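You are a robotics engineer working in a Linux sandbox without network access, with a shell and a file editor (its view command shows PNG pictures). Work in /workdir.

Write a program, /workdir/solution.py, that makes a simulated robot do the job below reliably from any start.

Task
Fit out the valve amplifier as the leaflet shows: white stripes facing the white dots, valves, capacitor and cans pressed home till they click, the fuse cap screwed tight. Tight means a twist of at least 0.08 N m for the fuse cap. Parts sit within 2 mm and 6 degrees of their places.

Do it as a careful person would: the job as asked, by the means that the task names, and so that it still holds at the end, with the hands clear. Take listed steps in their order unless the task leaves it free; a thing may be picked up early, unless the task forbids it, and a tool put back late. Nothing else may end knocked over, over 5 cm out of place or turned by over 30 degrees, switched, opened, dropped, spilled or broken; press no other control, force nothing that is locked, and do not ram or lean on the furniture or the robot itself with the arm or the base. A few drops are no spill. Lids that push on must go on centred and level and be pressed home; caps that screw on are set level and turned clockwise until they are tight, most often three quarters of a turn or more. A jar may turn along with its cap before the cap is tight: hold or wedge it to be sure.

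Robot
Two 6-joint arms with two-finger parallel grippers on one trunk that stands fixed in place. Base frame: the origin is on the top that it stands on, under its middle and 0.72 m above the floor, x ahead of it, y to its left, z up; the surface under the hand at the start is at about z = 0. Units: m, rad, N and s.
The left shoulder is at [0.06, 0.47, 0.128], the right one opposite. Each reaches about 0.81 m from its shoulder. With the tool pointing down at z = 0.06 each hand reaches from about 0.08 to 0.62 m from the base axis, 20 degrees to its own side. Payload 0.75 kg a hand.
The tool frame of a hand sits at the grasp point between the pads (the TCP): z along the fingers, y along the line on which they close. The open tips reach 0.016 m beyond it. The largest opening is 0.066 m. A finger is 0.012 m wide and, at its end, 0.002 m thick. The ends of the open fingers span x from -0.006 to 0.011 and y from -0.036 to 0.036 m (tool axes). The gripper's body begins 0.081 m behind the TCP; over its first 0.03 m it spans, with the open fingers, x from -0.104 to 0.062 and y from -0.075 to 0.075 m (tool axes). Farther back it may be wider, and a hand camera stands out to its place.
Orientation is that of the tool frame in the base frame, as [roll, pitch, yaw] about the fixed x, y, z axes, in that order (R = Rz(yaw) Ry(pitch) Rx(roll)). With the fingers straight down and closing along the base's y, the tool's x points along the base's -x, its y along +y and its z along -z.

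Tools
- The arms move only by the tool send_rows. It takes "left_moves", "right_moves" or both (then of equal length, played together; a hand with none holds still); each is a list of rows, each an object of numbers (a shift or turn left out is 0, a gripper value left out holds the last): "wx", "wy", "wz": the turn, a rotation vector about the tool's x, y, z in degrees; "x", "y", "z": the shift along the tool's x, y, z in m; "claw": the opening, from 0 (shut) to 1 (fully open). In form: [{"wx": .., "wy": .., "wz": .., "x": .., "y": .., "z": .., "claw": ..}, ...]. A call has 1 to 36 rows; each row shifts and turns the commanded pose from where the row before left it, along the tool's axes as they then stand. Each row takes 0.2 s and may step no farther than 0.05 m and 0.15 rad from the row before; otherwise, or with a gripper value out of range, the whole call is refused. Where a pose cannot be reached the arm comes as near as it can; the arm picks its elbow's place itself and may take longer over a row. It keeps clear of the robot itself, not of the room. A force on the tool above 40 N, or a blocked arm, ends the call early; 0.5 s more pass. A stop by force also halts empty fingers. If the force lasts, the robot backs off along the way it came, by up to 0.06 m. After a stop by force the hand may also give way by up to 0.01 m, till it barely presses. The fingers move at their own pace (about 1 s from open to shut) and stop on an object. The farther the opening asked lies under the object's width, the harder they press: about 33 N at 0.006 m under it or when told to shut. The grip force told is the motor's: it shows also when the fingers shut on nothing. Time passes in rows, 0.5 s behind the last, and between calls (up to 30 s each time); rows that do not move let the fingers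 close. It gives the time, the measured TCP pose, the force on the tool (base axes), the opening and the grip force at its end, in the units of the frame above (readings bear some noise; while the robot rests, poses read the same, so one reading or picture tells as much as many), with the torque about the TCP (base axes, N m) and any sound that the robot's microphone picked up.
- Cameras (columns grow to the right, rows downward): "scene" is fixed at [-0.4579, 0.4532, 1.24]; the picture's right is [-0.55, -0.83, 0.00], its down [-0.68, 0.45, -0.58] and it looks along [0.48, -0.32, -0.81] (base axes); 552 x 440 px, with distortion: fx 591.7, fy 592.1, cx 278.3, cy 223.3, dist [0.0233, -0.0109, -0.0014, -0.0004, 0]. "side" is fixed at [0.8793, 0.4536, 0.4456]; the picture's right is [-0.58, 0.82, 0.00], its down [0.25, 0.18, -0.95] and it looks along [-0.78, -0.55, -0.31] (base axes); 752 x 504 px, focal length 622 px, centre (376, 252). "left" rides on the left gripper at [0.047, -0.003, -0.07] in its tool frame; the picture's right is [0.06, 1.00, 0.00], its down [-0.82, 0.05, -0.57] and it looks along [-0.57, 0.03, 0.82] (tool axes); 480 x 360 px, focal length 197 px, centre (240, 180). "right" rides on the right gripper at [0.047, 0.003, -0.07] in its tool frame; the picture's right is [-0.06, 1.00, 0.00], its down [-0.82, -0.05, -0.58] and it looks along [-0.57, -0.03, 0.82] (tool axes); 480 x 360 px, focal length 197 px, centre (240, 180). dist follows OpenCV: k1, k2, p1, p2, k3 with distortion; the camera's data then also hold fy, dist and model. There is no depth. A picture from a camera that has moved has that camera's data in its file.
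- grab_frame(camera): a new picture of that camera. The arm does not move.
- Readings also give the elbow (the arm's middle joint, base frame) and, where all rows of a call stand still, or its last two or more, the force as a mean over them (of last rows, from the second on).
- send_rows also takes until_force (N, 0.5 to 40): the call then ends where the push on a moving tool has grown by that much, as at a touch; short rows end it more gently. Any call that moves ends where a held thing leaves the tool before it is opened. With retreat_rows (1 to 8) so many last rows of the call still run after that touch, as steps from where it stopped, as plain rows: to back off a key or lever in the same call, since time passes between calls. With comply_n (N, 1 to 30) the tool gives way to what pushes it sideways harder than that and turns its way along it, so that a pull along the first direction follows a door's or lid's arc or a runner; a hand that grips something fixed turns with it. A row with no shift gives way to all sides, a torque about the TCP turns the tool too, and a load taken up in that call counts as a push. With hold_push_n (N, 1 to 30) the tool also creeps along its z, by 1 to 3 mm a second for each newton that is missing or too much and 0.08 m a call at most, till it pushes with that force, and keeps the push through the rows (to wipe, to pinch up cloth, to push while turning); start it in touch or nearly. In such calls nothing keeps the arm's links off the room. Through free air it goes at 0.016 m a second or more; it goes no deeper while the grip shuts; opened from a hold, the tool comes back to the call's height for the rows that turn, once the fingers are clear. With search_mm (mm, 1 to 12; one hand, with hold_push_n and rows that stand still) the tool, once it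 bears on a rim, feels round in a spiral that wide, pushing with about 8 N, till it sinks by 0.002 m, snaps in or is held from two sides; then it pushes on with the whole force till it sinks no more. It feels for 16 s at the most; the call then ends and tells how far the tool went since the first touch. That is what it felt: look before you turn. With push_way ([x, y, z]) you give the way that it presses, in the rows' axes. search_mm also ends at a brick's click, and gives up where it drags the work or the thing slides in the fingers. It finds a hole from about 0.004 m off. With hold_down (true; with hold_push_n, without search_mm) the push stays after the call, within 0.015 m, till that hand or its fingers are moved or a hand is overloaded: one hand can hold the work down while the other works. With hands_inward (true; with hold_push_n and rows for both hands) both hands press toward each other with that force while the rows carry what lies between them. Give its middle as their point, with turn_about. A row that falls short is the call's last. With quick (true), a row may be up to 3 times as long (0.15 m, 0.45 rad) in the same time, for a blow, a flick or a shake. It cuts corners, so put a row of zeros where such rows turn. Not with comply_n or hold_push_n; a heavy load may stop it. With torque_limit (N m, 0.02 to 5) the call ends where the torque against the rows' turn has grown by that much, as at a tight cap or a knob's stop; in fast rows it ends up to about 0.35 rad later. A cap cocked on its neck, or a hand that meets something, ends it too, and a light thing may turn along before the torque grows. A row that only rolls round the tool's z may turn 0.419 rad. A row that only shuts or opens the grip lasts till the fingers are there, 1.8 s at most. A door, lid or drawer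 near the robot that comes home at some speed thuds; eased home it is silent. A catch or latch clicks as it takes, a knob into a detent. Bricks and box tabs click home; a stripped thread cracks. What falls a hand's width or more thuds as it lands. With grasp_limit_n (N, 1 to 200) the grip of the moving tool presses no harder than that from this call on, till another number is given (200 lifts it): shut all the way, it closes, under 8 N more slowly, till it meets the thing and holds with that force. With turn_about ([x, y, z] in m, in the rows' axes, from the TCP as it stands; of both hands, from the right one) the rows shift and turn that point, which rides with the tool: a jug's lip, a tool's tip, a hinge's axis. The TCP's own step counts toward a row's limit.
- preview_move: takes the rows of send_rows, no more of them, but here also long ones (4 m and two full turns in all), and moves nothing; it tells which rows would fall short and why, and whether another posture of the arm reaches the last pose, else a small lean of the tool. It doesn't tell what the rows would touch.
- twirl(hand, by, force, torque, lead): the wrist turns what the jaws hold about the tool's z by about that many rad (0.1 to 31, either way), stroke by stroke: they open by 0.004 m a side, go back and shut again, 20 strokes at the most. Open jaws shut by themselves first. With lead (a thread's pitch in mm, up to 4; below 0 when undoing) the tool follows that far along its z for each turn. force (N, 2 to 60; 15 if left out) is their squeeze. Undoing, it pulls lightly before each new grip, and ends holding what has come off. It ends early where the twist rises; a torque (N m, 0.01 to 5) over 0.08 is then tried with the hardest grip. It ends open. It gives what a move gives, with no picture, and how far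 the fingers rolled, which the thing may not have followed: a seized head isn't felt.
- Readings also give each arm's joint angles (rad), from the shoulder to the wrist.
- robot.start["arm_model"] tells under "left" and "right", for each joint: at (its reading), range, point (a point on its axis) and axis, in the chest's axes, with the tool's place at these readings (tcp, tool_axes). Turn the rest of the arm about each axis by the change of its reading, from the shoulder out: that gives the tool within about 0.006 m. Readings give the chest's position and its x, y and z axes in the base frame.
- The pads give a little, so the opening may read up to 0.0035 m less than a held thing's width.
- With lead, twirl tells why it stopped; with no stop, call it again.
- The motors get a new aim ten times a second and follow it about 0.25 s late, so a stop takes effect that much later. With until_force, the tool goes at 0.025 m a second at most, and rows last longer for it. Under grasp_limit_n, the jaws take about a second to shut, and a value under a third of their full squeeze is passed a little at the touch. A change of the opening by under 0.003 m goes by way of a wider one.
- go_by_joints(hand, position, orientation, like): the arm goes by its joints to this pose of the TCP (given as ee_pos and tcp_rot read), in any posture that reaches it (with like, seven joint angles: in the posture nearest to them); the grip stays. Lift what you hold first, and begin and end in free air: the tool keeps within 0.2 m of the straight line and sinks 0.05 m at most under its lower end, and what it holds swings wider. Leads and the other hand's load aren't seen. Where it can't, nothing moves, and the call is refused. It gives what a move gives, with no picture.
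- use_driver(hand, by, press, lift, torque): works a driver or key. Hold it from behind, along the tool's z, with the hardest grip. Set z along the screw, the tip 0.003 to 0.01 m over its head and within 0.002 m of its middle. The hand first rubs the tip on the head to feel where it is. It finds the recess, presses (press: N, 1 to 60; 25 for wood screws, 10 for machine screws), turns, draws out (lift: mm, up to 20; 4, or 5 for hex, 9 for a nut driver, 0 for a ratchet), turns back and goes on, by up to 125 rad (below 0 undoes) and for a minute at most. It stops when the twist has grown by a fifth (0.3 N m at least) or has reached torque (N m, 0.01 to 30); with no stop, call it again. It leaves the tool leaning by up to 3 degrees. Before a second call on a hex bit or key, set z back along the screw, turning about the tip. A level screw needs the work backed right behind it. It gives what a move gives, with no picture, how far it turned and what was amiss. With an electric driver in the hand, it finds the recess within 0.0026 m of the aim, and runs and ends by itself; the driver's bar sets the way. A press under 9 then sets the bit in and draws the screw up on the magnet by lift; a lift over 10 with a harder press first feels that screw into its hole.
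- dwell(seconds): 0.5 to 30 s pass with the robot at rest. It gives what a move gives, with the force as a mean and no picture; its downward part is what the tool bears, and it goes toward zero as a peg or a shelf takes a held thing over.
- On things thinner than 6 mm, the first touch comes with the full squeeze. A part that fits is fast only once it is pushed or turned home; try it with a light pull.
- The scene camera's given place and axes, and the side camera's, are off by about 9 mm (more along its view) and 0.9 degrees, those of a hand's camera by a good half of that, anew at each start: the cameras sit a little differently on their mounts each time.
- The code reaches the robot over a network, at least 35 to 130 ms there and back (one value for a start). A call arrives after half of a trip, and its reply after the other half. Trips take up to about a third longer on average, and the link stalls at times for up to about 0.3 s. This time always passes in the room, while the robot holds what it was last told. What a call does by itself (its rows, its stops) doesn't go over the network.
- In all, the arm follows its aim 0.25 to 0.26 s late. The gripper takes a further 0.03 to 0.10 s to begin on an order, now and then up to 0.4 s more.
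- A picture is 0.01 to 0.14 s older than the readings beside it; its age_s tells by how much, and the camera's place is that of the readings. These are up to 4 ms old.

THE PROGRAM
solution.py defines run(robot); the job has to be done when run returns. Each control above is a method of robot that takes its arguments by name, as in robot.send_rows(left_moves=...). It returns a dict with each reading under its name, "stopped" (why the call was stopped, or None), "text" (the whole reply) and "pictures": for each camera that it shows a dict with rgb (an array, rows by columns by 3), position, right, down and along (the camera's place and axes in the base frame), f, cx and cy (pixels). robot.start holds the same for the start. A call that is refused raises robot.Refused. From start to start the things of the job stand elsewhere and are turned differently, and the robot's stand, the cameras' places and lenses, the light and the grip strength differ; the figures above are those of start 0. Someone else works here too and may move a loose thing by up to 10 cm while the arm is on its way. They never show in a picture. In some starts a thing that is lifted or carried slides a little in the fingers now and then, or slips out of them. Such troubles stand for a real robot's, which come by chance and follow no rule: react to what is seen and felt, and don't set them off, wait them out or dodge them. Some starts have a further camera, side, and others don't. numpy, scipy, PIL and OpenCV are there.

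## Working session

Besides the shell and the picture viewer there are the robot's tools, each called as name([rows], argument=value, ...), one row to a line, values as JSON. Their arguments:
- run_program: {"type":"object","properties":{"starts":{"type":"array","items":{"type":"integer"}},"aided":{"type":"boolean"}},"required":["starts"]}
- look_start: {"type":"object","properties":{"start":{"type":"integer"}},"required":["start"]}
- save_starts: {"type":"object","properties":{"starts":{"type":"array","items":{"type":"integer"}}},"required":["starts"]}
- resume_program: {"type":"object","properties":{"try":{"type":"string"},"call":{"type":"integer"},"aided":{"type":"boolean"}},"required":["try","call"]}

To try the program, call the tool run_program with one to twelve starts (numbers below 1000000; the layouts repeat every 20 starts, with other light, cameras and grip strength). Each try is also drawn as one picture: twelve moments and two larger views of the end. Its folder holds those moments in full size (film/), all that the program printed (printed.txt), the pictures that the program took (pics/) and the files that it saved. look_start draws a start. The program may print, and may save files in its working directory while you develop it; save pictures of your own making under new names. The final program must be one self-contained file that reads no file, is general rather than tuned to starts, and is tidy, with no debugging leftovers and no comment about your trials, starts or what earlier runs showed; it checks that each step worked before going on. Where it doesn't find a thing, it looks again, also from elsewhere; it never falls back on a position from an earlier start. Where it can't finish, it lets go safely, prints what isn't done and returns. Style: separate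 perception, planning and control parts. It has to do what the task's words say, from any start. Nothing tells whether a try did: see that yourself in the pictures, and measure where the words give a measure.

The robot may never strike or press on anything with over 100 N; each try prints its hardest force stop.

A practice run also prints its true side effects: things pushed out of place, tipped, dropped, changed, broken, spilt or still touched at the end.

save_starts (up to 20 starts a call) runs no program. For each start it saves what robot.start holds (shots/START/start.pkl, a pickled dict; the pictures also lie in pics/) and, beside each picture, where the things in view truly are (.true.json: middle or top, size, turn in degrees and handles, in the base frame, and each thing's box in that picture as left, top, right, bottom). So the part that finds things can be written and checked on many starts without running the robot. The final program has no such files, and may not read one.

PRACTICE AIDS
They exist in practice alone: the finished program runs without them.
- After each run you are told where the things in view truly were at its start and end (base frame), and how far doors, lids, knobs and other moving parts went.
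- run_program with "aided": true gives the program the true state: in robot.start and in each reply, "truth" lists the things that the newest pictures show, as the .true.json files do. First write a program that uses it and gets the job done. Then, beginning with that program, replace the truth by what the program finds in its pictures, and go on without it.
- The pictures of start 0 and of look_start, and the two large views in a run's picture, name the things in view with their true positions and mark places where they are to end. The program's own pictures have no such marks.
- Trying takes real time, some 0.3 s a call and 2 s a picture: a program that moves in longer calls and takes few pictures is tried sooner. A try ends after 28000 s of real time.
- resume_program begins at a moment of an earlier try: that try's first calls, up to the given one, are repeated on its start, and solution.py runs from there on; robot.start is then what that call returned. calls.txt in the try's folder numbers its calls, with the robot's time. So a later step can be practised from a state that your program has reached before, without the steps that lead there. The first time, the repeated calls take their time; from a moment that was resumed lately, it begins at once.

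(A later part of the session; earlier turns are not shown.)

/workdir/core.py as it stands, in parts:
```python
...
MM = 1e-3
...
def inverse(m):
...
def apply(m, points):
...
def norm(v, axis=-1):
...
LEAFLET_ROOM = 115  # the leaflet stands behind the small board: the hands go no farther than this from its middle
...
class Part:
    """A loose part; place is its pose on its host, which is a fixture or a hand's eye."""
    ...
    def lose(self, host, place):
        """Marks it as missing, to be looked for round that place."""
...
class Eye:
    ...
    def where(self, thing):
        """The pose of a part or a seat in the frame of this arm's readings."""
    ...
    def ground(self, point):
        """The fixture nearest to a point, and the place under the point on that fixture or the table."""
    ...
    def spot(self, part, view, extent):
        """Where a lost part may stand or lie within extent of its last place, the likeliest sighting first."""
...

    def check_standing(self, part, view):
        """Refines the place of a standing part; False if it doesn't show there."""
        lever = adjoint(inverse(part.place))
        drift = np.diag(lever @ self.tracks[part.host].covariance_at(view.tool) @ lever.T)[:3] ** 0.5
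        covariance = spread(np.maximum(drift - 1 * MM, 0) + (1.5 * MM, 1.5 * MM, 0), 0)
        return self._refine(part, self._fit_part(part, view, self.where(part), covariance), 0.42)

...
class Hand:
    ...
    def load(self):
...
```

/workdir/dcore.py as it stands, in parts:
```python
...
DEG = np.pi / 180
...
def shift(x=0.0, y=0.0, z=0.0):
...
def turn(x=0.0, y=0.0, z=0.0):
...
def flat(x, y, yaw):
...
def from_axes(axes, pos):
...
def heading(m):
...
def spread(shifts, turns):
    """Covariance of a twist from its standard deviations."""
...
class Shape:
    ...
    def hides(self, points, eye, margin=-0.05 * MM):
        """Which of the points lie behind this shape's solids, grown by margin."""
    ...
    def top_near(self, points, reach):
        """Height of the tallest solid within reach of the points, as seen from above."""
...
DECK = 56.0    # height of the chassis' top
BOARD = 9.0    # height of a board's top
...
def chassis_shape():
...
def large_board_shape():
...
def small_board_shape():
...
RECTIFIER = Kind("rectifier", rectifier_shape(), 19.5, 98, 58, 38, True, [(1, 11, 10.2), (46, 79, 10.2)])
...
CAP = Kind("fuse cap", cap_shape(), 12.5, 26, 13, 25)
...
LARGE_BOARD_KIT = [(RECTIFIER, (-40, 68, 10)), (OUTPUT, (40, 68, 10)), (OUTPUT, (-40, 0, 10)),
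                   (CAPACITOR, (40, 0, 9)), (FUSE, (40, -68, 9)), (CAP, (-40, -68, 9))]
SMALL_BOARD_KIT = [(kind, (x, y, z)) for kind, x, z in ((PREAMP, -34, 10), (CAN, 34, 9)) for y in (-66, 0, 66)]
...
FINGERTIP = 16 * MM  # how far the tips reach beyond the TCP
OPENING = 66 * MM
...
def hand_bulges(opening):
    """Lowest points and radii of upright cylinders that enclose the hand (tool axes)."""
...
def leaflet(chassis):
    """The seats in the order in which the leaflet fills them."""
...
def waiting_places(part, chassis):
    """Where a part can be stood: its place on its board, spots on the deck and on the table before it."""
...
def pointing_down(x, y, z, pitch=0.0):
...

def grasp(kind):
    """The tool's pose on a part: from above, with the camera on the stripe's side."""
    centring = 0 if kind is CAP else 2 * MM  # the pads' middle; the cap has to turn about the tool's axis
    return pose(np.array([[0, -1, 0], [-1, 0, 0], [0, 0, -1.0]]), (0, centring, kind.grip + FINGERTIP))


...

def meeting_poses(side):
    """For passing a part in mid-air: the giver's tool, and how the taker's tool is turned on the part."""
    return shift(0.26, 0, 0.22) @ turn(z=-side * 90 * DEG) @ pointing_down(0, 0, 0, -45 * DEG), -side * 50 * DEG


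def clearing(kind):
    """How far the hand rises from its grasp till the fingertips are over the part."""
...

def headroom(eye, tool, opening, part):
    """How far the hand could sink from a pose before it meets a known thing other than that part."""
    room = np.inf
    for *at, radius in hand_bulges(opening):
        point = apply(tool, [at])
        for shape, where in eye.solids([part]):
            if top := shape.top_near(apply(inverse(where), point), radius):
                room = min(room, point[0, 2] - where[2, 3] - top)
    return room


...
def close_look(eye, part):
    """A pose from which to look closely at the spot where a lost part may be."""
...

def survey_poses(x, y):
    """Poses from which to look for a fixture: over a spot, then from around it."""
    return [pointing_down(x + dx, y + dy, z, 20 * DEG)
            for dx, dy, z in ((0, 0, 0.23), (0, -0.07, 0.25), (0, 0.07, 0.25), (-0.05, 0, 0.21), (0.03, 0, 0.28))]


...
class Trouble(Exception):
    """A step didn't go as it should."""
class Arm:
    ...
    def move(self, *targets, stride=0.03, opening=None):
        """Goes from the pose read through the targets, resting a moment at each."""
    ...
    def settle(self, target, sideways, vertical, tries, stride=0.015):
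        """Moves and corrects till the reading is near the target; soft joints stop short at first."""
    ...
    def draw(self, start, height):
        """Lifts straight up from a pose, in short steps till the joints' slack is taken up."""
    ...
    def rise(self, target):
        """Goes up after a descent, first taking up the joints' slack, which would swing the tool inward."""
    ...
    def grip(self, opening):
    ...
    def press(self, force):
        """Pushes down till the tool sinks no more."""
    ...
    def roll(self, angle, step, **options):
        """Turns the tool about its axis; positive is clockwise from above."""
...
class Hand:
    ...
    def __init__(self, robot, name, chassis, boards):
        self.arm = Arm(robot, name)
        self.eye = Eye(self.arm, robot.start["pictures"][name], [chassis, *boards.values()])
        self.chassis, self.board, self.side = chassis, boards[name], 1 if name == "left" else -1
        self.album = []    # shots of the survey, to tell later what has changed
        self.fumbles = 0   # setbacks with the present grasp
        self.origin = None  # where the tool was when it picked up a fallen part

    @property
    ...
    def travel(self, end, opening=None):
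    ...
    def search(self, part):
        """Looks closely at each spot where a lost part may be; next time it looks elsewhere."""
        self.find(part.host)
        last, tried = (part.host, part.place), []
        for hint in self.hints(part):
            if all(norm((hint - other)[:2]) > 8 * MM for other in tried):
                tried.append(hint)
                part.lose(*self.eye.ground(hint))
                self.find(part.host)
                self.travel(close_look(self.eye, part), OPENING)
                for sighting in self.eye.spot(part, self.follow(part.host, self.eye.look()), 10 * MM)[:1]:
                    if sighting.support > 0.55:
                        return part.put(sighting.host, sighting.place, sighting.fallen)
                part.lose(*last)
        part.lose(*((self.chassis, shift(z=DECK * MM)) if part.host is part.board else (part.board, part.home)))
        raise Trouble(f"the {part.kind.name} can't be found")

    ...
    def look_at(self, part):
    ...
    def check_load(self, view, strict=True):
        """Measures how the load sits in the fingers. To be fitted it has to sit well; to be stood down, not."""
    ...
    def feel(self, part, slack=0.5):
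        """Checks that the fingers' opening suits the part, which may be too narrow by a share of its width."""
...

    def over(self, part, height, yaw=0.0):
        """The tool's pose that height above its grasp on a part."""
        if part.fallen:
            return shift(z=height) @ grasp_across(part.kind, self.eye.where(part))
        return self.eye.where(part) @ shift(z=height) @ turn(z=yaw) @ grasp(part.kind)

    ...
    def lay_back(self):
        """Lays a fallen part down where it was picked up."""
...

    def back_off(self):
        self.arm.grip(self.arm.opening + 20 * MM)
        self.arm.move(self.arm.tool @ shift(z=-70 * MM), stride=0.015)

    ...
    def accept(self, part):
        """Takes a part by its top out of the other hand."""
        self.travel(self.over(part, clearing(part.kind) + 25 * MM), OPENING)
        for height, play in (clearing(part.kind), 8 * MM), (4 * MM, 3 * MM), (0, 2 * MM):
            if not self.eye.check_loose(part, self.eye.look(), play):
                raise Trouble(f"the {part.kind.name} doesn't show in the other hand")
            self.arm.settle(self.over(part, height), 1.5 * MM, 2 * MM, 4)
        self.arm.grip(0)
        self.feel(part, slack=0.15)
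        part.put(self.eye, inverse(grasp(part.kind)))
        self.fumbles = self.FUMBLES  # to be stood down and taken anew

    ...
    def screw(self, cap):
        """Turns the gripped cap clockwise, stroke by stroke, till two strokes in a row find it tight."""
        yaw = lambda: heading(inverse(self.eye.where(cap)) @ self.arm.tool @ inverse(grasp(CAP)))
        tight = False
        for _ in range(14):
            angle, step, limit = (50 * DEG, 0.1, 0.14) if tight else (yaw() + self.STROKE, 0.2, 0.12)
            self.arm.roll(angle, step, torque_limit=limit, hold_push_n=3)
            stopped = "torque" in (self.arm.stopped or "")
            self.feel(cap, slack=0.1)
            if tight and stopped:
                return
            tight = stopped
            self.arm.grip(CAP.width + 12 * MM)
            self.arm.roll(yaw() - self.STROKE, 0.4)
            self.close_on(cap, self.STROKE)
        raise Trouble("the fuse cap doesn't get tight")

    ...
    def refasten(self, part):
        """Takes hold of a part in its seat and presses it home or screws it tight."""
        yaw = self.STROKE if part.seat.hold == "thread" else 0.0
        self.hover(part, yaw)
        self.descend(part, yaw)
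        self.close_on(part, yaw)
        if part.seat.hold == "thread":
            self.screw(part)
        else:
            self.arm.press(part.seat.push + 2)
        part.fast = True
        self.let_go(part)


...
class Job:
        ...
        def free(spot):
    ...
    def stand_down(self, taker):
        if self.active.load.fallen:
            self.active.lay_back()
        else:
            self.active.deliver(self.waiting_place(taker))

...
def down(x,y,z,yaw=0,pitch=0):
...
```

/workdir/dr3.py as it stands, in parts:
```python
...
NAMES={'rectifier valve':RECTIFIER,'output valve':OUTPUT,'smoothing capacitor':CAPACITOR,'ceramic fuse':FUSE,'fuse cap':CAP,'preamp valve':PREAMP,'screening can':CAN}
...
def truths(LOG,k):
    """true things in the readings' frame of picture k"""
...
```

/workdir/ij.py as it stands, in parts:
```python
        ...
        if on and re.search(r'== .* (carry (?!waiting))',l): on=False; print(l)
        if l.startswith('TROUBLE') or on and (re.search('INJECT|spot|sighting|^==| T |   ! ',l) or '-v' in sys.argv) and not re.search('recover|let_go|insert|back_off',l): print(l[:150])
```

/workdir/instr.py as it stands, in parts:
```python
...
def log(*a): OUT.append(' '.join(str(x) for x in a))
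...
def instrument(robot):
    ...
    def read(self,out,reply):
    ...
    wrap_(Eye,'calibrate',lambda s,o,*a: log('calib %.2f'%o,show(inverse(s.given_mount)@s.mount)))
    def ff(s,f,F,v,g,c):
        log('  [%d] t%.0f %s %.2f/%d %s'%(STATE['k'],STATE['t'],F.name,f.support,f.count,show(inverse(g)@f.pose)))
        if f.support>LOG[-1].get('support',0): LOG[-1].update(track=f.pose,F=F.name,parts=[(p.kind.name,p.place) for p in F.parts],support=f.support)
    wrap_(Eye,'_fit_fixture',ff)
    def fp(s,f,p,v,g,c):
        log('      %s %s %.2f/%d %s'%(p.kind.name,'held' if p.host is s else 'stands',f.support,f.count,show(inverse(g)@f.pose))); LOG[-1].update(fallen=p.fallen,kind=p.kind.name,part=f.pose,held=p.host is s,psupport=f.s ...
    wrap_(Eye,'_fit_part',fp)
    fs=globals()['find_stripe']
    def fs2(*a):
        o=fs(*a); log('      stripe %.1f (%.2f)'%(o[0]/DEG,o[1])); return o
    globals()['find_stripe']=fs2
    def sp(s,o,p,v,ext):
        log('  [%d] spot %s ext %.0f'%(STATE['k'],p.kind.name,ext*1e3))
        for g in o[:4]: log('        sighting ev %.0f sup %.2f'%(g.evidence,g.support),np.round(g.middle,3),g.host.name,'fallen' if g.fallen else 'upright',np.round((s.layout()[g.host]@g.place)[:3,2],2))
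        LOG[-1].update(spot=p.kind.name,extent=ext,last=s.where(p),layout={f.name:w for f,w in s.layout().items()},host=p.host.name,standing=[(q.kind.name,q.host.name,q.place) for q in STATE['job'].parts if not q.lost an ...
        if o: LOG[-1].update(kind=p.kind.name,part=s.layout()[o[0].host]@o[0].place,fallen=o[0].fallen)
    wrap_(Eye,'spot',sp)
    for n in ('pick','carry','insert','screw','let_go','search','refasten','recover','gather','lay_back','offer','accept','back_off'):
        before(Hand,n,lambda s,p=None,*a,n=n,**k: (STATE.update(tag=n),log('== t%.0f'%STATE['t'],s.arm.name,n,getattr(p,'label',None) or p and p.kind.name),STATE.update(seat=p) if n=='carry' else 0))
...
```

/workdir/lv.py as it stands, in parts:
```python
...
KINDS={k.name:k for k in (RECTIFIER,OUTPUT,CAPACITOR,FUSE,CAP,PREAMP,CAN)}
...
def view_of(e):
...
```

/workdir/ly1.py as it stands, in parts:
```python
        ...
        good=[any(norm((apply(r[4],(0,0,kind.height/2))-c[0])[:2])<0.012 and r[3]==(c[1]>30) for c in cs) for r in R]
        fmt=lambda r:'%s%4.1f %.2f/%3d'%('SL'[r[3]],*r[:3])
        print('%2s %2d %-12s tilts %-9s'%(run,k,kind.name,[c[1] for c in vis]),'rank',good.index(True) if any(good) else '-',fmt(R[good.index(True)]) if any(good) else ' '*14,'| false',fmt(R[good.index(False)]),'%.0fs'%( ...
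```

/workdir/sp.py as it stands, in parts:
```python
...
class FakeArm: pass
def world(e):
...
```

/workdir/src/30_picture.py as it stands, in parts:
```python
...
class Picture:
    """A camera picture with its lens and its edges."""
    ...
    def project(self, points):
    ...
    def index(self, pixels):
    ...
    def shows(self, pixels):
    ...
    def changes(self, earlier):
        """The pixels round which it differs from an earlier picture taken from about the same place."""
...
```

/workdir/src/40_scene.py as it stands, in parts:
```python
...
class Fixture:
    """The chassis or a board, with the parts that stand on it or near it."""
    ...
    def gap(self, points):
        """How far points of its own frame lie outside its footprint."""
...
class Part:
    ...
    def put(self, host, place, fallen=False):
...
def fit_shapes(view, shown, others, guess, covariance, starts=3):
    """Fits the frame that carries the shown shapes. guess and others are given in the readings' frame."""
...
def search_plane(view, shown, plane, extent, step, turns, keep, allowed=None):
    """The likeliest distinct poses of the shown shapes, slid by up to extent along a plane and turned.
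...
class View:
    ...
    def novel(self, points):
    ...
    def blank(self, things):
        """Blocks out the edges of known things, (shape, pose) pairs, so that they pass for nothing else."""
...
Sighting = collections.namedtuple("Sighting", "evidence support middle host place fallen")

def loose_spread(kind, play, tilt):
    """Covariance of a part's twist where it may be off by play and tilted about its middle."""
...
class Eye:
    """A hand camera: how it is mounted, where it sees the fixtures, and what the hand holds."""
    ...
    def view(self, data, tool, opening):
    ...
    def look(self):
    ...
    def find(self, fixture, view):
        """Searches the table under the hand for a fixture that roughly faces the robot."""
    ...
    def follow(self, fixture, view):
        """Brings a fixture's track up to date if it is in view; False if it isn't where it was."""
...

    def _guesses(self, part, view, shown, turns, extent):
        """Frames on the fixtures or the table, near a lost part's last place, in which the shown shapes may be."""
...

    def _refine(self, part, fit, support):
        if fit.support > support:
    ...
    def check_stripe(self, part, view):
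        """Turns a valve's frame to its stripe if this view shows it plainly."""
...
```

View /workdir/v/a.png

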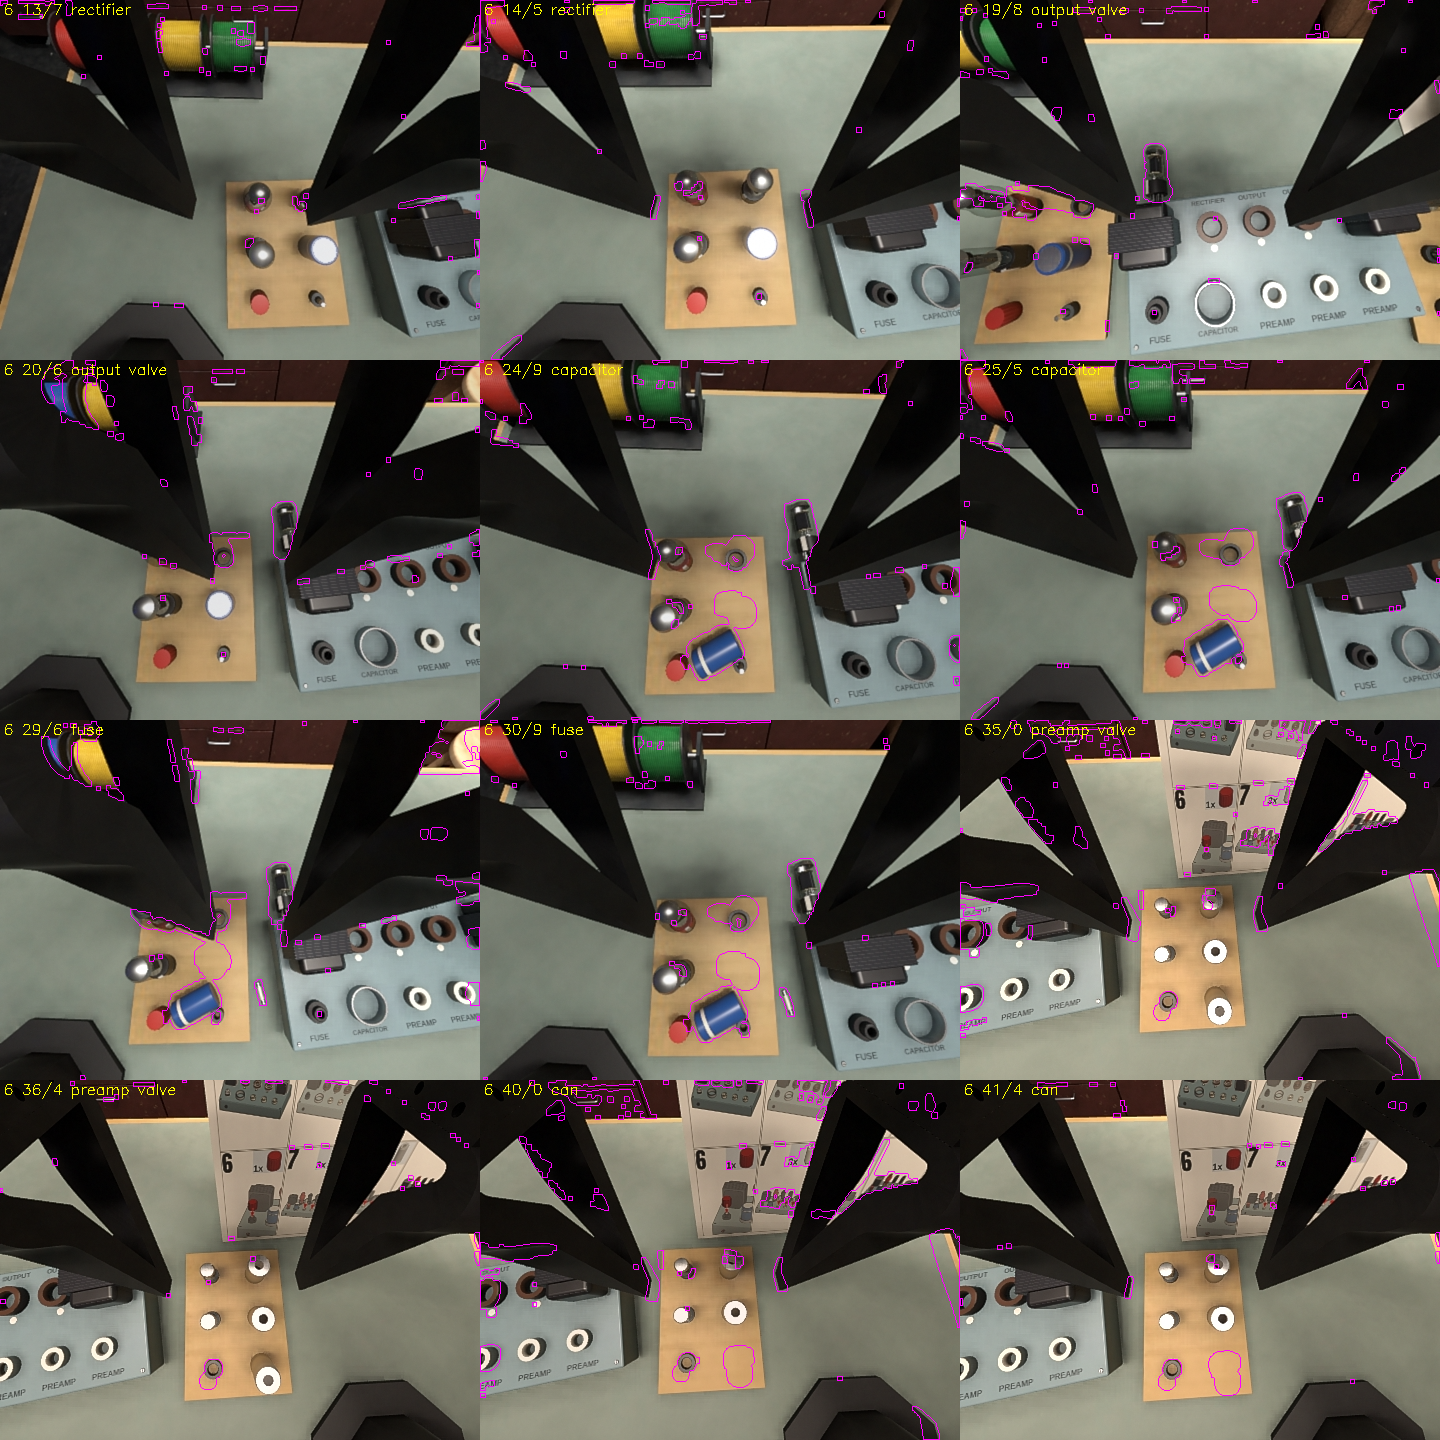

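```bash
cd /workdir && cat dr3.py | head -30; grep -n "def world" -A14 sp.py
```

```text
import sys,glob
from lv import *
NAMES={'rectifier valve':RECTIFIER,'output valve':OUTPUT,'smoothing capacitor':CAPACITOR,'ceramic fuse':FUSE,'fuse cap':CAP,'preamp valve':PREAMP,'screening can':CAN}
FN={'chassis':'amplifier chassis','large board':'large valve board','small board':'small valve board'}
def truths(LOG,k):
    """true things in the readings' frame of picture k"""
    e=LOG[k]; F='large board' if e['h']=='left' else 'small board'
    T=[t for j in range(k,-1,-1) for t in (LOG[j]['truth'] or []) if t['name']==FN[F]][0]
    M=e['layout'][F]@inverse(flat(*T['centre'][:2],np.radians(T['yaw'])))
    return M,[t for t in e['truth'] if t['name'] in NAMES]
def poses(M,t):
    kind=NAMES[t['name']]
    return [M@shift(*t['centre'])@turn(z=np.radians(t['yaw']+s))@turn(y=np.radians(t['tilt']))@shift(z=-kind.height/2) for s in (90,-90)]
if __name__=='__main__':
  ims=[]
  for run in sorted(glob.glob('runs/030*')):
    start,LOG=load(run[5:]); seen=set()
    for k,e in enumerate(LOG):
        if 'drop' not in e: continue
        M,ts=truths(LOG,k); v=view_of(e)
        for t in ts:
            key=(t['name'],round(t['centre'][0],2),round(t['centre'][1],2))
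            if t['tilt']>20 and key not in seen and NAMES[t['name']].name==e['drop']:
                c=v.picture.project(apply(inverse(v.camera),apply(M,t['centre'])))
                if not v.picture.shows(c) or (c<40).any() or c[0]>440 or c[1]>320: continue
                seen.add(key); x,y=np.rint(c).astype(int)
                im=cv2.resize(((v.picture.rgb[y-40:y+40,x-40:x+40,::-1]/255.)**.75*255).astype(np.uint8),None,fx=3,fy=3,interpolation=cv2.INTER_CUBIC)[::-1,::-1].copy()
                cv2.putText(im,'%s %d t%d'%(run[14:],k,t['tilt']),(3,14),0,0.5,(0,255,255),1); ims.append(im)
  while len(ims)%6: ims.append(ims[0]*0)
  cv2.imwrite('v/a.png',np.vstack([np.hstack(ims[i:i+6]) for i in range(0,len(ims),6)]))
4:def world(e):
5-    ch=Fixture("chassis",chassis_shape(),DECK); b={"large board":Fixture("large board",large_board_shape(),BOARD,LARGE_BOARD_KIT),"small board":Fixture("small board",small_board_shape(),BOARD,SMALL_BOARD_KIT)}
6-    eye=Eye.__new__(Eye); eye.arm=FakeArm(); eye.arm.tool=tool_of(e); eye.fixtures=[ch,*b.values()]; eye.tracks={}; eye.parts=[]; eye.mount=e['mount']
7-    return eye,ch,b
8-if __name__=='__main__':
9-  R=collections.defaultdict(list)
10-  for f in sorted(glob.glob('runs/019*/log.pkl'))[:int(sys.argv[1])]:
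11-    start,LOG=load(f.split('/')[1]); cpose={}
12-    for k,e in enumerate(LOG[:14]):
13-        if e.get('F')=='chassis': cpose[e['h']]=e['track']
14-        if e['tag'] is None and e.get('F','chassis')!='chassis':
15-            eye,ch,b=world(e); B=b[e['F']]; B.pose=e['track']; ch.pose=cpose[e['h']]; v=view_of(e)
16-            kinds=set()
17-            for p in list(B.parts):
18-                if p.kind in kinds: continue
```

```bash
cd /workdir && cat > ly2.py <<'E'
import sys,glob,copy
from dr3 import *
from sp import world
def cases():
    for run in sorted(glob.glob('runs/033*')):
        start,LOG=load(run[5:])
        for k,e in enumerate(LOG):
            if 'drop' not in e: continue
            M,ts=truths(LOG,k); v=view_of(e); kind=KINDS[e['drop']]
            v.changed=v.picture.changes(Picture(LOG[e['old']]['d']))
            eye,ch,b=world(e); F={f.name:f for f in eye.fixtures}; F['small board'].room=LEAFLET_ROOM*MM
            for f in eye.fixtures: f.parts=[]; f.pose=e['layout'][f.name]
            for n,h,p in e['standing']:
                q=Part(KINDS[n],F[h],(0,0,0)); q.place=p
            part=Part(kind,ch,(0,0,0)); part.lose(*eye.ground(e['last']))
            known=[eye.where(q)[:2,3] for f in eye.fixtures for q in f.parts if not q.lost]
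            cs=[(apply(M,t['centre']),t['tilt']) for t in ts if NAMES[t['name']] is kind]
            cs=[c for c in cs if min(norm(c[0][:2]-q) for q in known)>0.012] if known else cs
            other=[apply(M,t['centre']) for t in ts if NAMES[t['name']] is not kind]
            other=[c for c in other if min(norm(c[:2]-q) for q in known)>0.012]
            yield run[14:],k,v,eye,part,cs,other
if __name__=='__main__':
    for i,(run,k,v,eye,part,cs,other) in enumerate(cases()):
        if i%2!=int(sys.argv[1]): continue
        kind=part.kind; t=time.time()
        vis=[c for c in cs if v.picture.shows(v.picture.project(apply(inverse(v.camera),c[0])))]
        R=eye.spot(part,v,0.22)
        good=[any(norm((r.middle-c[0])[:2])<0.012 and r.fallen==(c[1]>30) for c in cs) for r in R]
        far=[r for r in R if all(norm((r.middle-c)[:2])>0.045 for c in other+[c[0] for c in cs])]
        fmt=lambda r:'%s%4.1f %.2f'%('SL'[r.fallen],r.evidence,r.support)
        print('%2s %2d %-12s tilts %-9s'%(run,k,kind.name,[c[1] for c in vis]),'rank',good.index(True) if any(good) else '-',fmt(R[good.index(True)]) if any(good) else ' '*10,'| other',fmt(R[good.index(False)]) if not all(good) else ' '*10,'| phantom',fmt(far[0]) if far else ' '*10,'%.0fs'%(time.time()-t))
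E
export OMP_NUM_THREADS=1; (python3 ly2.py 0 > /tmp/a0 2>&1 & python3 ly2.py 1 > /tmp/a1 2>&1; wait); cat /tmp/a0 /tmp/a1 | sort -k3,3 -s
```

```text
12 35 can          tilts [82]      rank 0 L16.4 0.73 | other S15.9 0.54 | phantom            12s
17 39 can          tilts [0]       rank 1 S 0.0 0.68 | other L 3.2 0.48 | phantom S 0.0 0.49 11s
 3 37 can          tilts [31]      rank -            | other S12.5 0.57 | phantom L11.2 0.66 21s
 6 40 can          tilts []        rank -            | other L 3.1 0.45 | phantom L 3.1 0.45 10s
12 36 can          tilts []        rank -            | other L 5.9 0.65 | phantom L 5.9 0.65 13s
17 40 can          tilts [0]       rank 0 S 0.0 0.78 | other L 0.0 0.58 | phantom L 0.0 0.58 12s
 3 38 can          tilts [31]      rank 1 L 9.9 0.59 | other L12.8 0.63 | phantom L 6.5 0.72 23s
 6 41 can          tilts []        rank -            | other            | phantom            10s
12 19 capacitor    tilts [90]      rank 1 L28.1 0.57 | other S30.8 0.59 | phantom L 1.6 0.47 20s
 6 24 capacitor    tilts [90]      rank 0 L31.3 0.64 | other L22.1 0.57 | phantom            19s
12 20 capacitor    tilts [90]      rank 0 L30.8 0.74 | other S24.8 0.54 | phantom            17s
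 6 25 capacitor    tilts [90]      rank 0 L38.8 0.71 | other L14.2 0.53 | phantom            18s
12 24 fuse         tilts [131]     rank -            | other L19.3 0.83 | phantom S15.1 0.73 11s
17 24 fuse         tilts [0]       rank 7 S 8.6 0.64 | other L15.9 0.77 | phantom L 6.9 0.85 16s
17 29 fuse cap     tilts [0]       rank 0 S25.5 0.84 | other L22.8 0.77 | phantom S 4.4 0.51 17s
 3 26 fuse         tilts [0]       rank 3 S12.6 0.90 | other S15.5 0.77 | phantom S 0.5 0.54 14s
 6 29 fuse         tilts [90]      rank 6 L10.8 0.62 | other L15.9 0.76 | phantom L 1.4 0.49 14s
12 25 fuse         tilts [131]     rank -            | other S20.1 0.87 | phantom S 0.5 0.52 13s
17 25 fuse         tilts [0]       rank -            | other L19.1 0.83 | phantom L16.9 0.85 18s
17 30 fuse cap     tilts [0]       rank 0 S26.9 0.86 | other L22.9 0.77 | phantom S 0.0 0.54 18s
 3 27 fuse         tilts [0]       rank 9 S11.3 0.77 | other L16.5 0.82 | phantom            12s
 6 30 fuse         tilts [90]      rank 2 L12.6 0.66 | other L15.0 0.72 | phantom S 2.8 0.74 11s
17 18 output valve tilts []        rank 0 L39.9 0.84 | other S15.3 0.61 | phantom L 0.0 0.56 20s
 3 19 output valve tilts []        rank 0 L39.5 0.77 | other L24.4 0.58 | phantom            16s
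 6 19 output valve tilts [92]      rank 0 L42.1 0.66 | other L19.2 0.54 | phantom L11.6 0.65 21s
17 19 output valve tilts []        rank 0 L22.4 0.70 | other L21.1 0.63 | phantom L21.1 0.63 23s
 3 20 output valve tilts []        rank 0 L26.3 0.81 | other            | phantom            16s
 6 20 output valve tilts [92]      rank 0 L28.7 0.76 | other L19.4 0.54 | phantom L 0.0 0.46 15s
12 30 preamp valve tilts [97]      rank 0 L24.2 0.83 | other S 7.9 0.59 | phantom            12s
17 34 preamp valve tilts [90]      rank 1 L10.9 0.58 | other S11.3 0.57 | phantom            11s
 3 32 preamp valve tilts []        rank -            | other L 6.1 0.52 | phantom L 6.1 0.52 15s
 6 35 preamp valve tilts [90]      rank -            | other S 5.9 0.61 | phantom S 5.9 0.61 13s
12 31 preamp valve tilts [97]      rank 0 L24.9 0.85 | other S 9.4 0.62 | phantom S 0.0 0.51 9s
17 35 preamp valve tilts [90]      rank 0 L13.1 0.65 | other S10.9 0.54 | phantom            12s
 3 33 preamp valve tilts [90]      rank -            | other L 3.5 0.79 | phantom L 3.5 0.79 17s
 6 36 preamp valve tilts [90]      rank -            | other S 0.0 0.48 | phantom S 0.0 0.48 10s
12 13 rectifier    tilts [87]      rank 0 L41.2 0.64 | other L18.1 0.60 | phantom L 5.1 0.52 18s
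17 13 rectifier    tilts [0]       rank 0 S27.4 0.74 | other S 0.7 0.47 | phantom S 0.7 0.47 24s
 3 13 rectifier    tilts [0]       rank -            | other L 0.7 0.45 | phantom L 0.0 0.54 16s
 6 13 rectifier    tilts [0]       rank 0 S 0.0 0.84 | other            | phantom            20s
12 14 rectifier    tilts [87]      rank 0 L41.6 0.69 | other L15.9 0.53 | phantom L 1.6 0.46 22s
17 14 rectifier    tilts [0]       rank 0 S26.1 0.68 | other L10.1 0.52 | phantom L 0.7 0.56 21s
 3 14 rectifier    tilts [0]       rank 0 S 0.0 0.85 | other S 0.0 0.49 | phantom S 0.0 0.49 17s
 6 14 rectifier    tilts [0]       rank 0 S 4.2 0.83 | other L 2.0 0.46 | phantom L 2.0 0.46 11s
```

```bash
cd /workdir && python3 - <<'E'
import json,glob
import numpy as np
for s in range(20):
    T={}
    for f in glob.glob(f'shots/{s}/pics/*.true.json')+glob.glob(f'shots/{s}/*.true.json'):
        d=json.load(open(f)); d=d if isinstance(d,list) else d.get('things',d)
        for t in d: T[t['name']]=t
    out=[]
    for n,t in T.items():
        if any(k in n for k in('valve','fuse','capacitor','can')) and 'board' not in n: continue
        c=t.get('centre') or t.get('top')
        if c[2]<-0.02: continue
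        if 'board' in n: continue
        out.append('%s %s %s %s'%(n[-12:],c[:2],t['size'] if s==0 or 'amplifier' not in n else '',t['yaw']))
    print(s,' | '.join(sorted(out)))
E
```

```text
0 fier chassis [0.189, -0.002] [0.32, 0.16, 0.116] -98.0 | fier leaflet [0.453, -0.352] [0.42, 0.193, 0.265] -86.0
1 fier chassis [0.193, 0.006]  -81.0 | fier leaflet [0.499, -0.418]  -85.0
2 fier chassis [0.242, -0.094]  -96.0 | fier leaflet [0.509, -0.442]  -85.0
3 fier chassis [0.172, -0.006]  -81.0
4 fier chassis [0.241, -0.053]  -101.0 | fier leaflet [0.569, -0.421]  -95.0
5 fier chassis [0.238, -0.092]  -92.0 | fier leaflet [0.519, -0.45]  -87.0
6 fier chassis [0.256, 0.002]  -81.0 | fier leaflet [0.487, -0.461]  -88.0
7 fier chassis [0.176, -0.003]  -82.0 | fier leaflet [0.53, -0.437]  -89.0
8 fier chassis [0.193, 0.007]  -100.0 | fier leaflet [0.483, -0.453]  -89.0
9 fier chassis [0.19, -0.046]  -85.0 | fier leaflet [0.514, -0.428]  -92.0
10 fier chassis [0.234, -0.059]  -95.0 | fier leaflet [0.501, -0.387]  -92.0
11 fier chassis [0.256, -0.002]  -85.0 | fier leaflet [0.499, -0.456]  -92.0
12 fier chassis [0.228, 0.01]  -89.0 | fier leaflet [0.532, -0.437]  -88.0
13 fier chassis [0.19, 0.007]  -84.0 | fier leaflet [0.501, -0.46]  -86.0
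14 fier chassis [0.234, -0.012]  -87.0 | fier leaflet [0.501, -0.425]  -87.0
15 fier chassis [0.227, -0.082]  -89.0 | fier leaflet [0.53, -0.445]  -92.0
16 fier chassis [0.219, 0.008]  -99.0 | fier leaflet [0.499, -0.389]  -90.0
17 fier chassis [0.17, 0.004]  -80.0 | fier leaflet [0.499, -0.424]  -89.0
18 fier chassis [0.242, 0.005]  -98.0 | fier leaflet [0.509, -0.394]  -96.0
19 fier chassis [0.21, 0.0]  -105.0 | fier leaflet [0.503, -0.401]  -95.0
```

```bash
cd /workdir && python3 - <<'E'
def sub(path,a,b,n=1):
    s=open(path).read(); assert s.count(a)==n,(path,a,s.count(a)); open(path,'w').write(s.replace(a,b))
def between(path,a,b,new):
    s=open(path).read(); i=s.index(a); j=s.index(b,i); open(path,'w').write(s[:i]+new+s[j:])
S='src/40_scene.py'; P='src/50_plan.py'; H='src/70_hand.py'; J='src/80_job.py'
between(S,'    def _guesses(','    def _refine(self, part','''    def _guesses(self, part, view, extent, fallen):
        """Hosts and poses at which a lost part may stand or lie, within extent of its last place."""
        kind, layout, known, chassis = part.kind, self.layout(), self.solids([part]), self.fixtures[0]
        shown = (kind.side_shape, lying(kind)) if fallen else (kind.shape, np.eye(4))
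        turns = np.arange(0, 360 if fallen else 1, 10) * DEG
        for level in BOARD / 2, DECK:
            def likely(points):
                tops = points + (0, 0, 2 * kind.radius if fallen else kind.height)
                hidden = [shape.hides(apply(inverse(where), tops), apply(inverse(where), view.camera[:3, 3]))
                          for shape, where in known]
                on_deck = chassis.gap(apply(inverse(layout[chassis]), points)) == 0
                return ~np.any(hidden, 0) & (on_deck == (level == DECK)) & (view.novel(tops) | (not fallen))

            plane = layout[part.host] @ shift(*part.place[:2, 3], level * MM)
            for guess in search_plane(view, [shown], plane, extent, 2.5 * MM, turns, 8, likely):
                host, place = self.ground(guess[:3, 3])
                yield host, layout[host] @ place @ turn(z=heading(inverse(layout[host]) @ guess)) @ shown[1]

    def spot(self, part, view, extent):
        """Where a lost part may stand or lie within extent of its last place, the likeliest sighting first."""
        kind, known, last = part.kind, self.solids([part]), self.where(part)[:3, 3]
        view.blank(known)
        found = []
        for fallen, shape, covariance in ((False, kind.shape, spread([4 * MM, 4 * MM, 0], 0)),
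                                          (True, kind.side_shape, loose_spread(kind, 3 * MM, 7 * DEG))):
            for host, guess in self._guesses(part, view, extent, fallen):
                fit = fit_shapes(view, [(shape, np.eye(4))], known, guess, covariance, starts=1)
                axis = apply(fit.pose, np.outer(np.linspace(0, kind.height, 9), (0, 0, 1)))
                middle, to_host = axis[4], inverse(self.layout()[host])
                near = norm((middle - last)[:2]) < extent + 10 * MM and apply(to_host, middle)[1] < host.room
                if near and fit.count > 15 and fit.support > 0.45:
                    evidence = (fit.support - 0.35) * fit.count * max(view.novel(axis).mean(), 0.25)
                    found.append(Sighting(evidence, fit.support, middle, host, to_host @ fit.pose, fallen))
        return sorted(found, key=lambda sighting: -sighting.evidence)

''')
sub(S,'''def loose_spread(''','''def lying(kind):
    """The pose of a part on its side, over the origin, with its x pointing down."""
    return shift(z=kind.radius) @ turn(y=90 * DEG) @ shift(z=-kind.height / 2)


def loose_spread(''')
between(P,'def grasp(kind)','def meeting_poses','''def grasp(kind, yaw=0.0):
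    """The tool's pose on a part: from above, with the camera on the stripe's side or turned from there."""
    centring = 0 if kind is CAP else 2 * MM  # the pads' middle; the cap has to turn about the tool's axis
    return turn(z=yaw) @ from_axes([(0, -1, 0), (-1, 0, 0), (0, 0, -1)], (0, centring, kind.grip + FINGERTIP))


def grasps_across(kind):
    """Poses of the tool on a lying part. The first three are near its foot and leave its top free."""
    depth = min(kind.radius + 2 * MM, 6 * MM)  # of the fingertips under the part's axis
    lean = 24 * DEG * kind.radius / RECTIFIER.radius
    return [shift(z=share * kind.height) @ turn(z=roll) @ turn(y=(90 + pitch) * DEG) @ turn(z=flip)
            @ shift(z=depth - FINGERTIP) for pitch, share, flip, roll
            in itertools.product((0, 25, -25), (0.2, 0.5, 0.75), (0, np.pi), (0, lean, -lean))]


def laying_pose(eye, part, side):
    """The tool's pose that lays the part which it holds on the open table behind the chassis."""
    chassis = eye.layout()[eye.fixtures[0]]
    spot = flat(chassis[1, 3] - side * 40 * MM, 175 * MM, (1 - side) * 90 * DEG)
    return chassis @ spot @ lying(part.kind) @ inverse(part.place)


''')
between(P,'def headroom(','def survey_poses','''def gape(part):
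    """How wide the fingers open to come down round a part."""
    return part.kind.width + (12 if part.fallen else 18) * MM


def headroom(eye, tool, part):
    """How far the open hand could sink from a pose before it meets a known thing other than that part."""
    room, solids = np.inf, eye.solids([part])
    for *at, radius in hand_bulges(gape(part)):
        point = apply(tool, [at])
        for shape, where in solids:
            if top := shape.top_near(apply(inverse(where), point), radius):
                room = min(room, point[0, 2] - where[2, 3] - top)
    return room


def roomiest(eye, part, grasps):
    """The number of the first of some grasps that keeps the hand off the things round a part."""
    return np.argmax([min(headroom(eye, eye.where(part) @ hold, part), 0) for hold in grasps])


def lifted_clear(eye, tool, part):
    """A pose over a part, raised as far as the things round it call for."""
    return shift(z=max(12 * MM - headroom(eye, tool, part), 0)) @ tool


''')
between(H,'                self.travel(close_look(','        part.lose(*((self.chassis','''                above = shift(z=part.kind.height + 45 * MM) @ pointing_down(*self.eye.where(part)[:3, 3])
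                self.travel(lifted_clear(self.eye, above, part), gape(part) + 15 * MM)
                for sighting in self.eye.spot(part, self.follow(part.host, self.eye.look()), 10 * MM)[:1]:
                    if sighting.support > 0.5:
                        return part.put(sighting.host, sighting.place, sighting.fallen)
                part.lose(*last)
''')
between(H,'    def over(self','    def back_off','''    def over(self, part, hold, height=0.0):
        """The tool's pose that far back from a grasp on a part."""
        return self.eye.where(part) @ hold @ shift(z=-height)

    def hover(self, part, hold):
        """Goes over a part with open fingers and looks at it."""
        self.find(part.host)
        self.travel(lifted_clear(self.eye, self.over(part, hold, clearing(part.kind) + 18 * MM), part), gape(part))
        return self.look_at(part)

    def face_stripe(self, valve):
        """Turns a valve's frame to its stripe, looking from the sides as well if need be."""
        for side in 0, -45 * DEG, 45 * DEG:
            back = shift(x=0 if valve.stripe_seen else 30 * MM)
            self.eye.check_stripe(valve, self.hover(valve, grasp(valve.kind, side) @ back))
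            if valve.stripe_seen:
                return
        valve.place = valve.place @ turn(z=80 * DEG)  # the stripe is at the back: a side grasp brings it round

    def descend(self, part, hold):
        if headroom(self.eye, self.over(part, hold), part) < -5 * MM:
            raise Trouble(f"the hand has no room round the {part.kind.name}")
        self.arm.settle(self.over(part, hold, clearing(part.kind)), 3 * MM, 12 * MM, 3, stride=0.03)
        self.arm.move(self.over(part, hold, 2 * MM), stride=0.015)

    def close_on(self, part, hold):
        self.look_at(part)
        self.arm.settle(self.over(part, hold), 1.1 * MM, 2 * MM, 5)
        self.arm.grip(0)
        self.feel(part, slack=0.25 if part.fallen else 0.1)

    def lift(self, part, place):
        """Lifts a gripped part, which sits at that place in the tool's frame."""
        origin = self.eye.where(part) @ inverse(place)
        part.put(self.eye, place, part.fallen)
        self.arm.draw(origin, 50 * MM)
        self.check_load(self.eye.look())

    def pick(self, part):
        hold, yaws = grasp(part.kind), np.array([0, -35, 35, -70, 70]) * DEG
        if part.kind.striped:
            self.face_stripe(part)
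        else:
            self.hover(part, hold)
        part.place = part.place @ turn(z=yaws[roomiest(self.eye, part, [grasp(part.kind, yaw) for yaw in yaws])])
        part.stripe_seen = False  # to be read again in the hand, as closing fingers may roll a valve
        self.descend(part, hold)
        self.close_on(part, hold)
        self.fumbles = 0
        place = inverse(self.arm.tool) @ self.eye.where(part)
        self.lift(part, shift(y=-apply(place, (0, 0, part.kind.grip))[1]) @ place)

    def present_grasp(self, part):
        """The grasp with the yaw that the tool now has on a standing part."""
        return grasp(part.kind, self.yaw(part))

    def let_go(self, part):
        self.arm.grip(part.kind.width + 15 * MM)
        self.arm.rise(self.over(part, grasp(part.kind, self.yaw(part)), clearing(part.kind) + 3 * MM))

    # Standing a fallen part up again

    def gather(self, part):
        """Picks up a part that lies on its side."""
        grasps = grasps_across(part.kind)
        choice = roomiest(self.eye, part, grasps)
        self.hover(part, grasps[choice])
        self.descend(part, grasps[choice])
        self.close_on(part, grasps[choice])
        self.fumbles = 0 if choice < 3 else self.FUMBLES  # with its top not free it is first laid in the open
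        self.lift(part, inverse(grasps[choice]))

    def lay_down(self):
        tool = laying_pose(self.eye, self.load, self.side)
        self.travel(shift(z=40 * MM) @ tool)
        self.arm.settle(shift(z=5 * MM) @ tool, 4 * MM, 4 * MM, 3)
        self.arm.press(2)
        self.load.lose(*self.eye.ground(tool[:3, 3]))
        self.back_off()

''')
sub(H,'''    def present_grasp(self, part):
        """The grasp with the yaw that the tool now has on a standing part."""
        return grasp(part.kind, self.yaw(part))
''','''    def yaw(self, part):
        """How far the tool is turned from the plain grasp on a standing part."""
        return heading(inverse(self.eye.where(part)) @ self.arm.tool @ inverse(grasp(part.kind)))
''')
sub(H,'''        self.origin = None  # where the tool was when it picked up a fallen part
''','')
sub(H,'''        self.travel(self.over(part, clearing(part.kind) + 25 * MM), OPENING)
        for height, play''','''        hold = grasp(part.kind)
        self.travel(self.over(part, hold, clearing(part.kind) + 25 * MM), gape(part) + 6 * MM)
        for height, play''')
sub(H,'self.arm.settle(self.over(part, height), 1.5','self.arm.settle(self.over(part, hold, height), 1.5')
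sub(H,'part.put(self.eye, inverse(grasp(part.kind)))','part.put(self.eye, inverse(hold))')
sub(H,'''        yaw = lambda: heading(inverse(self.eye.where(cap)) @ self.arm.tool @ inverse(grasp(CAP)))
''','')
sub(H,'(yaw() + self.STROKE','(self.yaw(cap) + self.STROKE')
sub(H,'self.arm.roll(yaw() - self.STROKE','self.arm.roll(self.yaw(cap) - self.STROKE')
sub(H,'self.close_on(cap, self.STROKE)','self.close_on(cap, grasp(CAP, self.STROKE))')
sub(H,'''        yaw = self.STROKE if part.seat.hold == "thread" else 0.0
        self.hover(part, yaw)
        self.descend(part, yaw)
        self.close_on(part, yaw)
''','''        hold = grasp(part.kind, self.STROKE if part.seat.hold == "thread" else 0.0)
        self.hover(part, hold)
        self.descend(part, hold)
        self.close_on(part, hold)
''')
sub(J,'self.active.lay_back()','self.active.lay_down()')
s=open('instr.py').read().replace("'lay_back'","'lay_down'")
s=s.replace("    fs=globals()['find_stripe']","""    hr=globals()['roomiest']
    def hr2(eye,part,G):
        o=hr(eye,part,G); r=headroom(eye,eye.where(part)@G[o],part)
        if o or r<0: log('      GRASP',o,'room %.0f'%(r*1e3))
        return o
    globals()['roomiest']=hr2
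    lc=globals()['lifted_clear']
    def lc2(eye,tool,part):
        o=lc(eye,tool,part)
        if o[2,3]>tool[2,3]: log('      RAISED %.0f'%((o-tool)[2,3]*1e3))
        return o
    globals()['lifted_clear']=lc2
    fs=globals()['find_stripe']""")
open('instr.py','w').write(s)
E
sed -i "s/INJECT|spot/INJECT|GRASP|RAISED|spot/" ij.py
cat > w.py <<'E'
SEED=1; WHICH=['rectifier','middle output valve','capacitor','fuse']
E
./build.sh instr.py w.py inj4.py; cat > hr.py <<'E'
from dcore import *
from sp import FakeArm
ch=Fixture("chassis",chassis_shape(),DECK); L=Fixture("large board",large_board_shape(),BOARD,LARGE_BOARD_KIT); S=Fixture("small board",small_board_shape(),BOARD,SMALL_BOARD_KIT)
eye=Eye.__new__(Eye); eye.arm=FakeArm(); eye.fixtures=[ch,L,S]; eye.tracks={}; eye.parts=[]
ch.pose=flat(0.25,0.0,-90*DEG); L.pose=flat(0.25,0.27,-90*DEG); S.pose=flat(0.26,-0.265,-90*DEG)
parts=L.parts+S.parts
for seat in leaflet(ch):
    p=[p for p in parts if p.kind is seat.kind and not p.seat][0]
    a=[round(min(headroom(eye,eye.where(p)@grasp(p.kind,y*DEG),p),1)*1e3) for y in (0,40,-55,25,90)]
    w=[]
    for spot in waiting_places(p,ch)[1:]:
        p.put(spot.host,spot.place); w.append(round(min(headroom(eye,eye.where(p)@grasp(p.kind),p),1)*1e3))
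    p.put(ch,seat.place); p.seat=seat
    print('%-20s'%seat.label,'pick',a,'wait',w,'seated',[round(min(headroom(eye,eye.where(p)@grasp(p.kind,y*DEG),p),1)*1e3) for y in (0,75)])
E
python3 hr.py
```

```text
rectifier            pick [65, 1000, 123, 123, 31] wait [60, 60, 87, 89] seated [27, 61]
middle output valve  pick [49, 102, 99, 96, 58] wait [60, 60, 87, 89] seated [18, 61]
right output valve   pick [99, 102, 102, 99, 96] wait [60, 60, 87, 89] seated [27, 61]
capacitor            pick [24, 119, 24, 24, 78] wait [36, 36, 63, 65] seated [22, 22]
fuse                 pick [9, 9, 9, 9, 9] wait [22, 25, 7, 54] seated [3, 3]
fuse cap             pick [96, 1000, 98, 98, 98] wait [12, 15, -3, 44] seated [25, 22]
left preamp valve    pick [50, 25, 50, 50, 50] wait [27, 30, 12, 59] seated [31, 33]
middle preamp valve  pick [25, 25, 50, 50, 25] wait [27, 30, 12, 15] seated [33, 33]
right preamp valve   pick [25, 50, 50, 25, 25] wait [27, 30, 12, 15] seated [33, 33]
left can             pick [74, 130, 74, 74, 46] wait [39, 42, 24, 27] seated [39, 42]
middle can           pick [74, 130, 74, 74, 46] wait [33, 33, 24, 18] seated [33, 42]
right can            pick [130, 1000, 1000, 130, 130] wait [33, 33, 24, 18] seated [33, 42]
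```

```bash
cd /workdir && sed -i 's/if headroom(self.eye, self.over(part, hold), part) < -5 \* MM:/if headroom(self.eye, self.over(part, hold), part) < -12 * MM:/; s/np.array(\[0, -35, 35, -70, 70\]) \* DEG/np.array([0, -30, 30, -60, 60, -90, 90]) * DEG/' src/70_hand.py && ./build.sh instr.py w.py inj4.py
```

```text
(no output)
```

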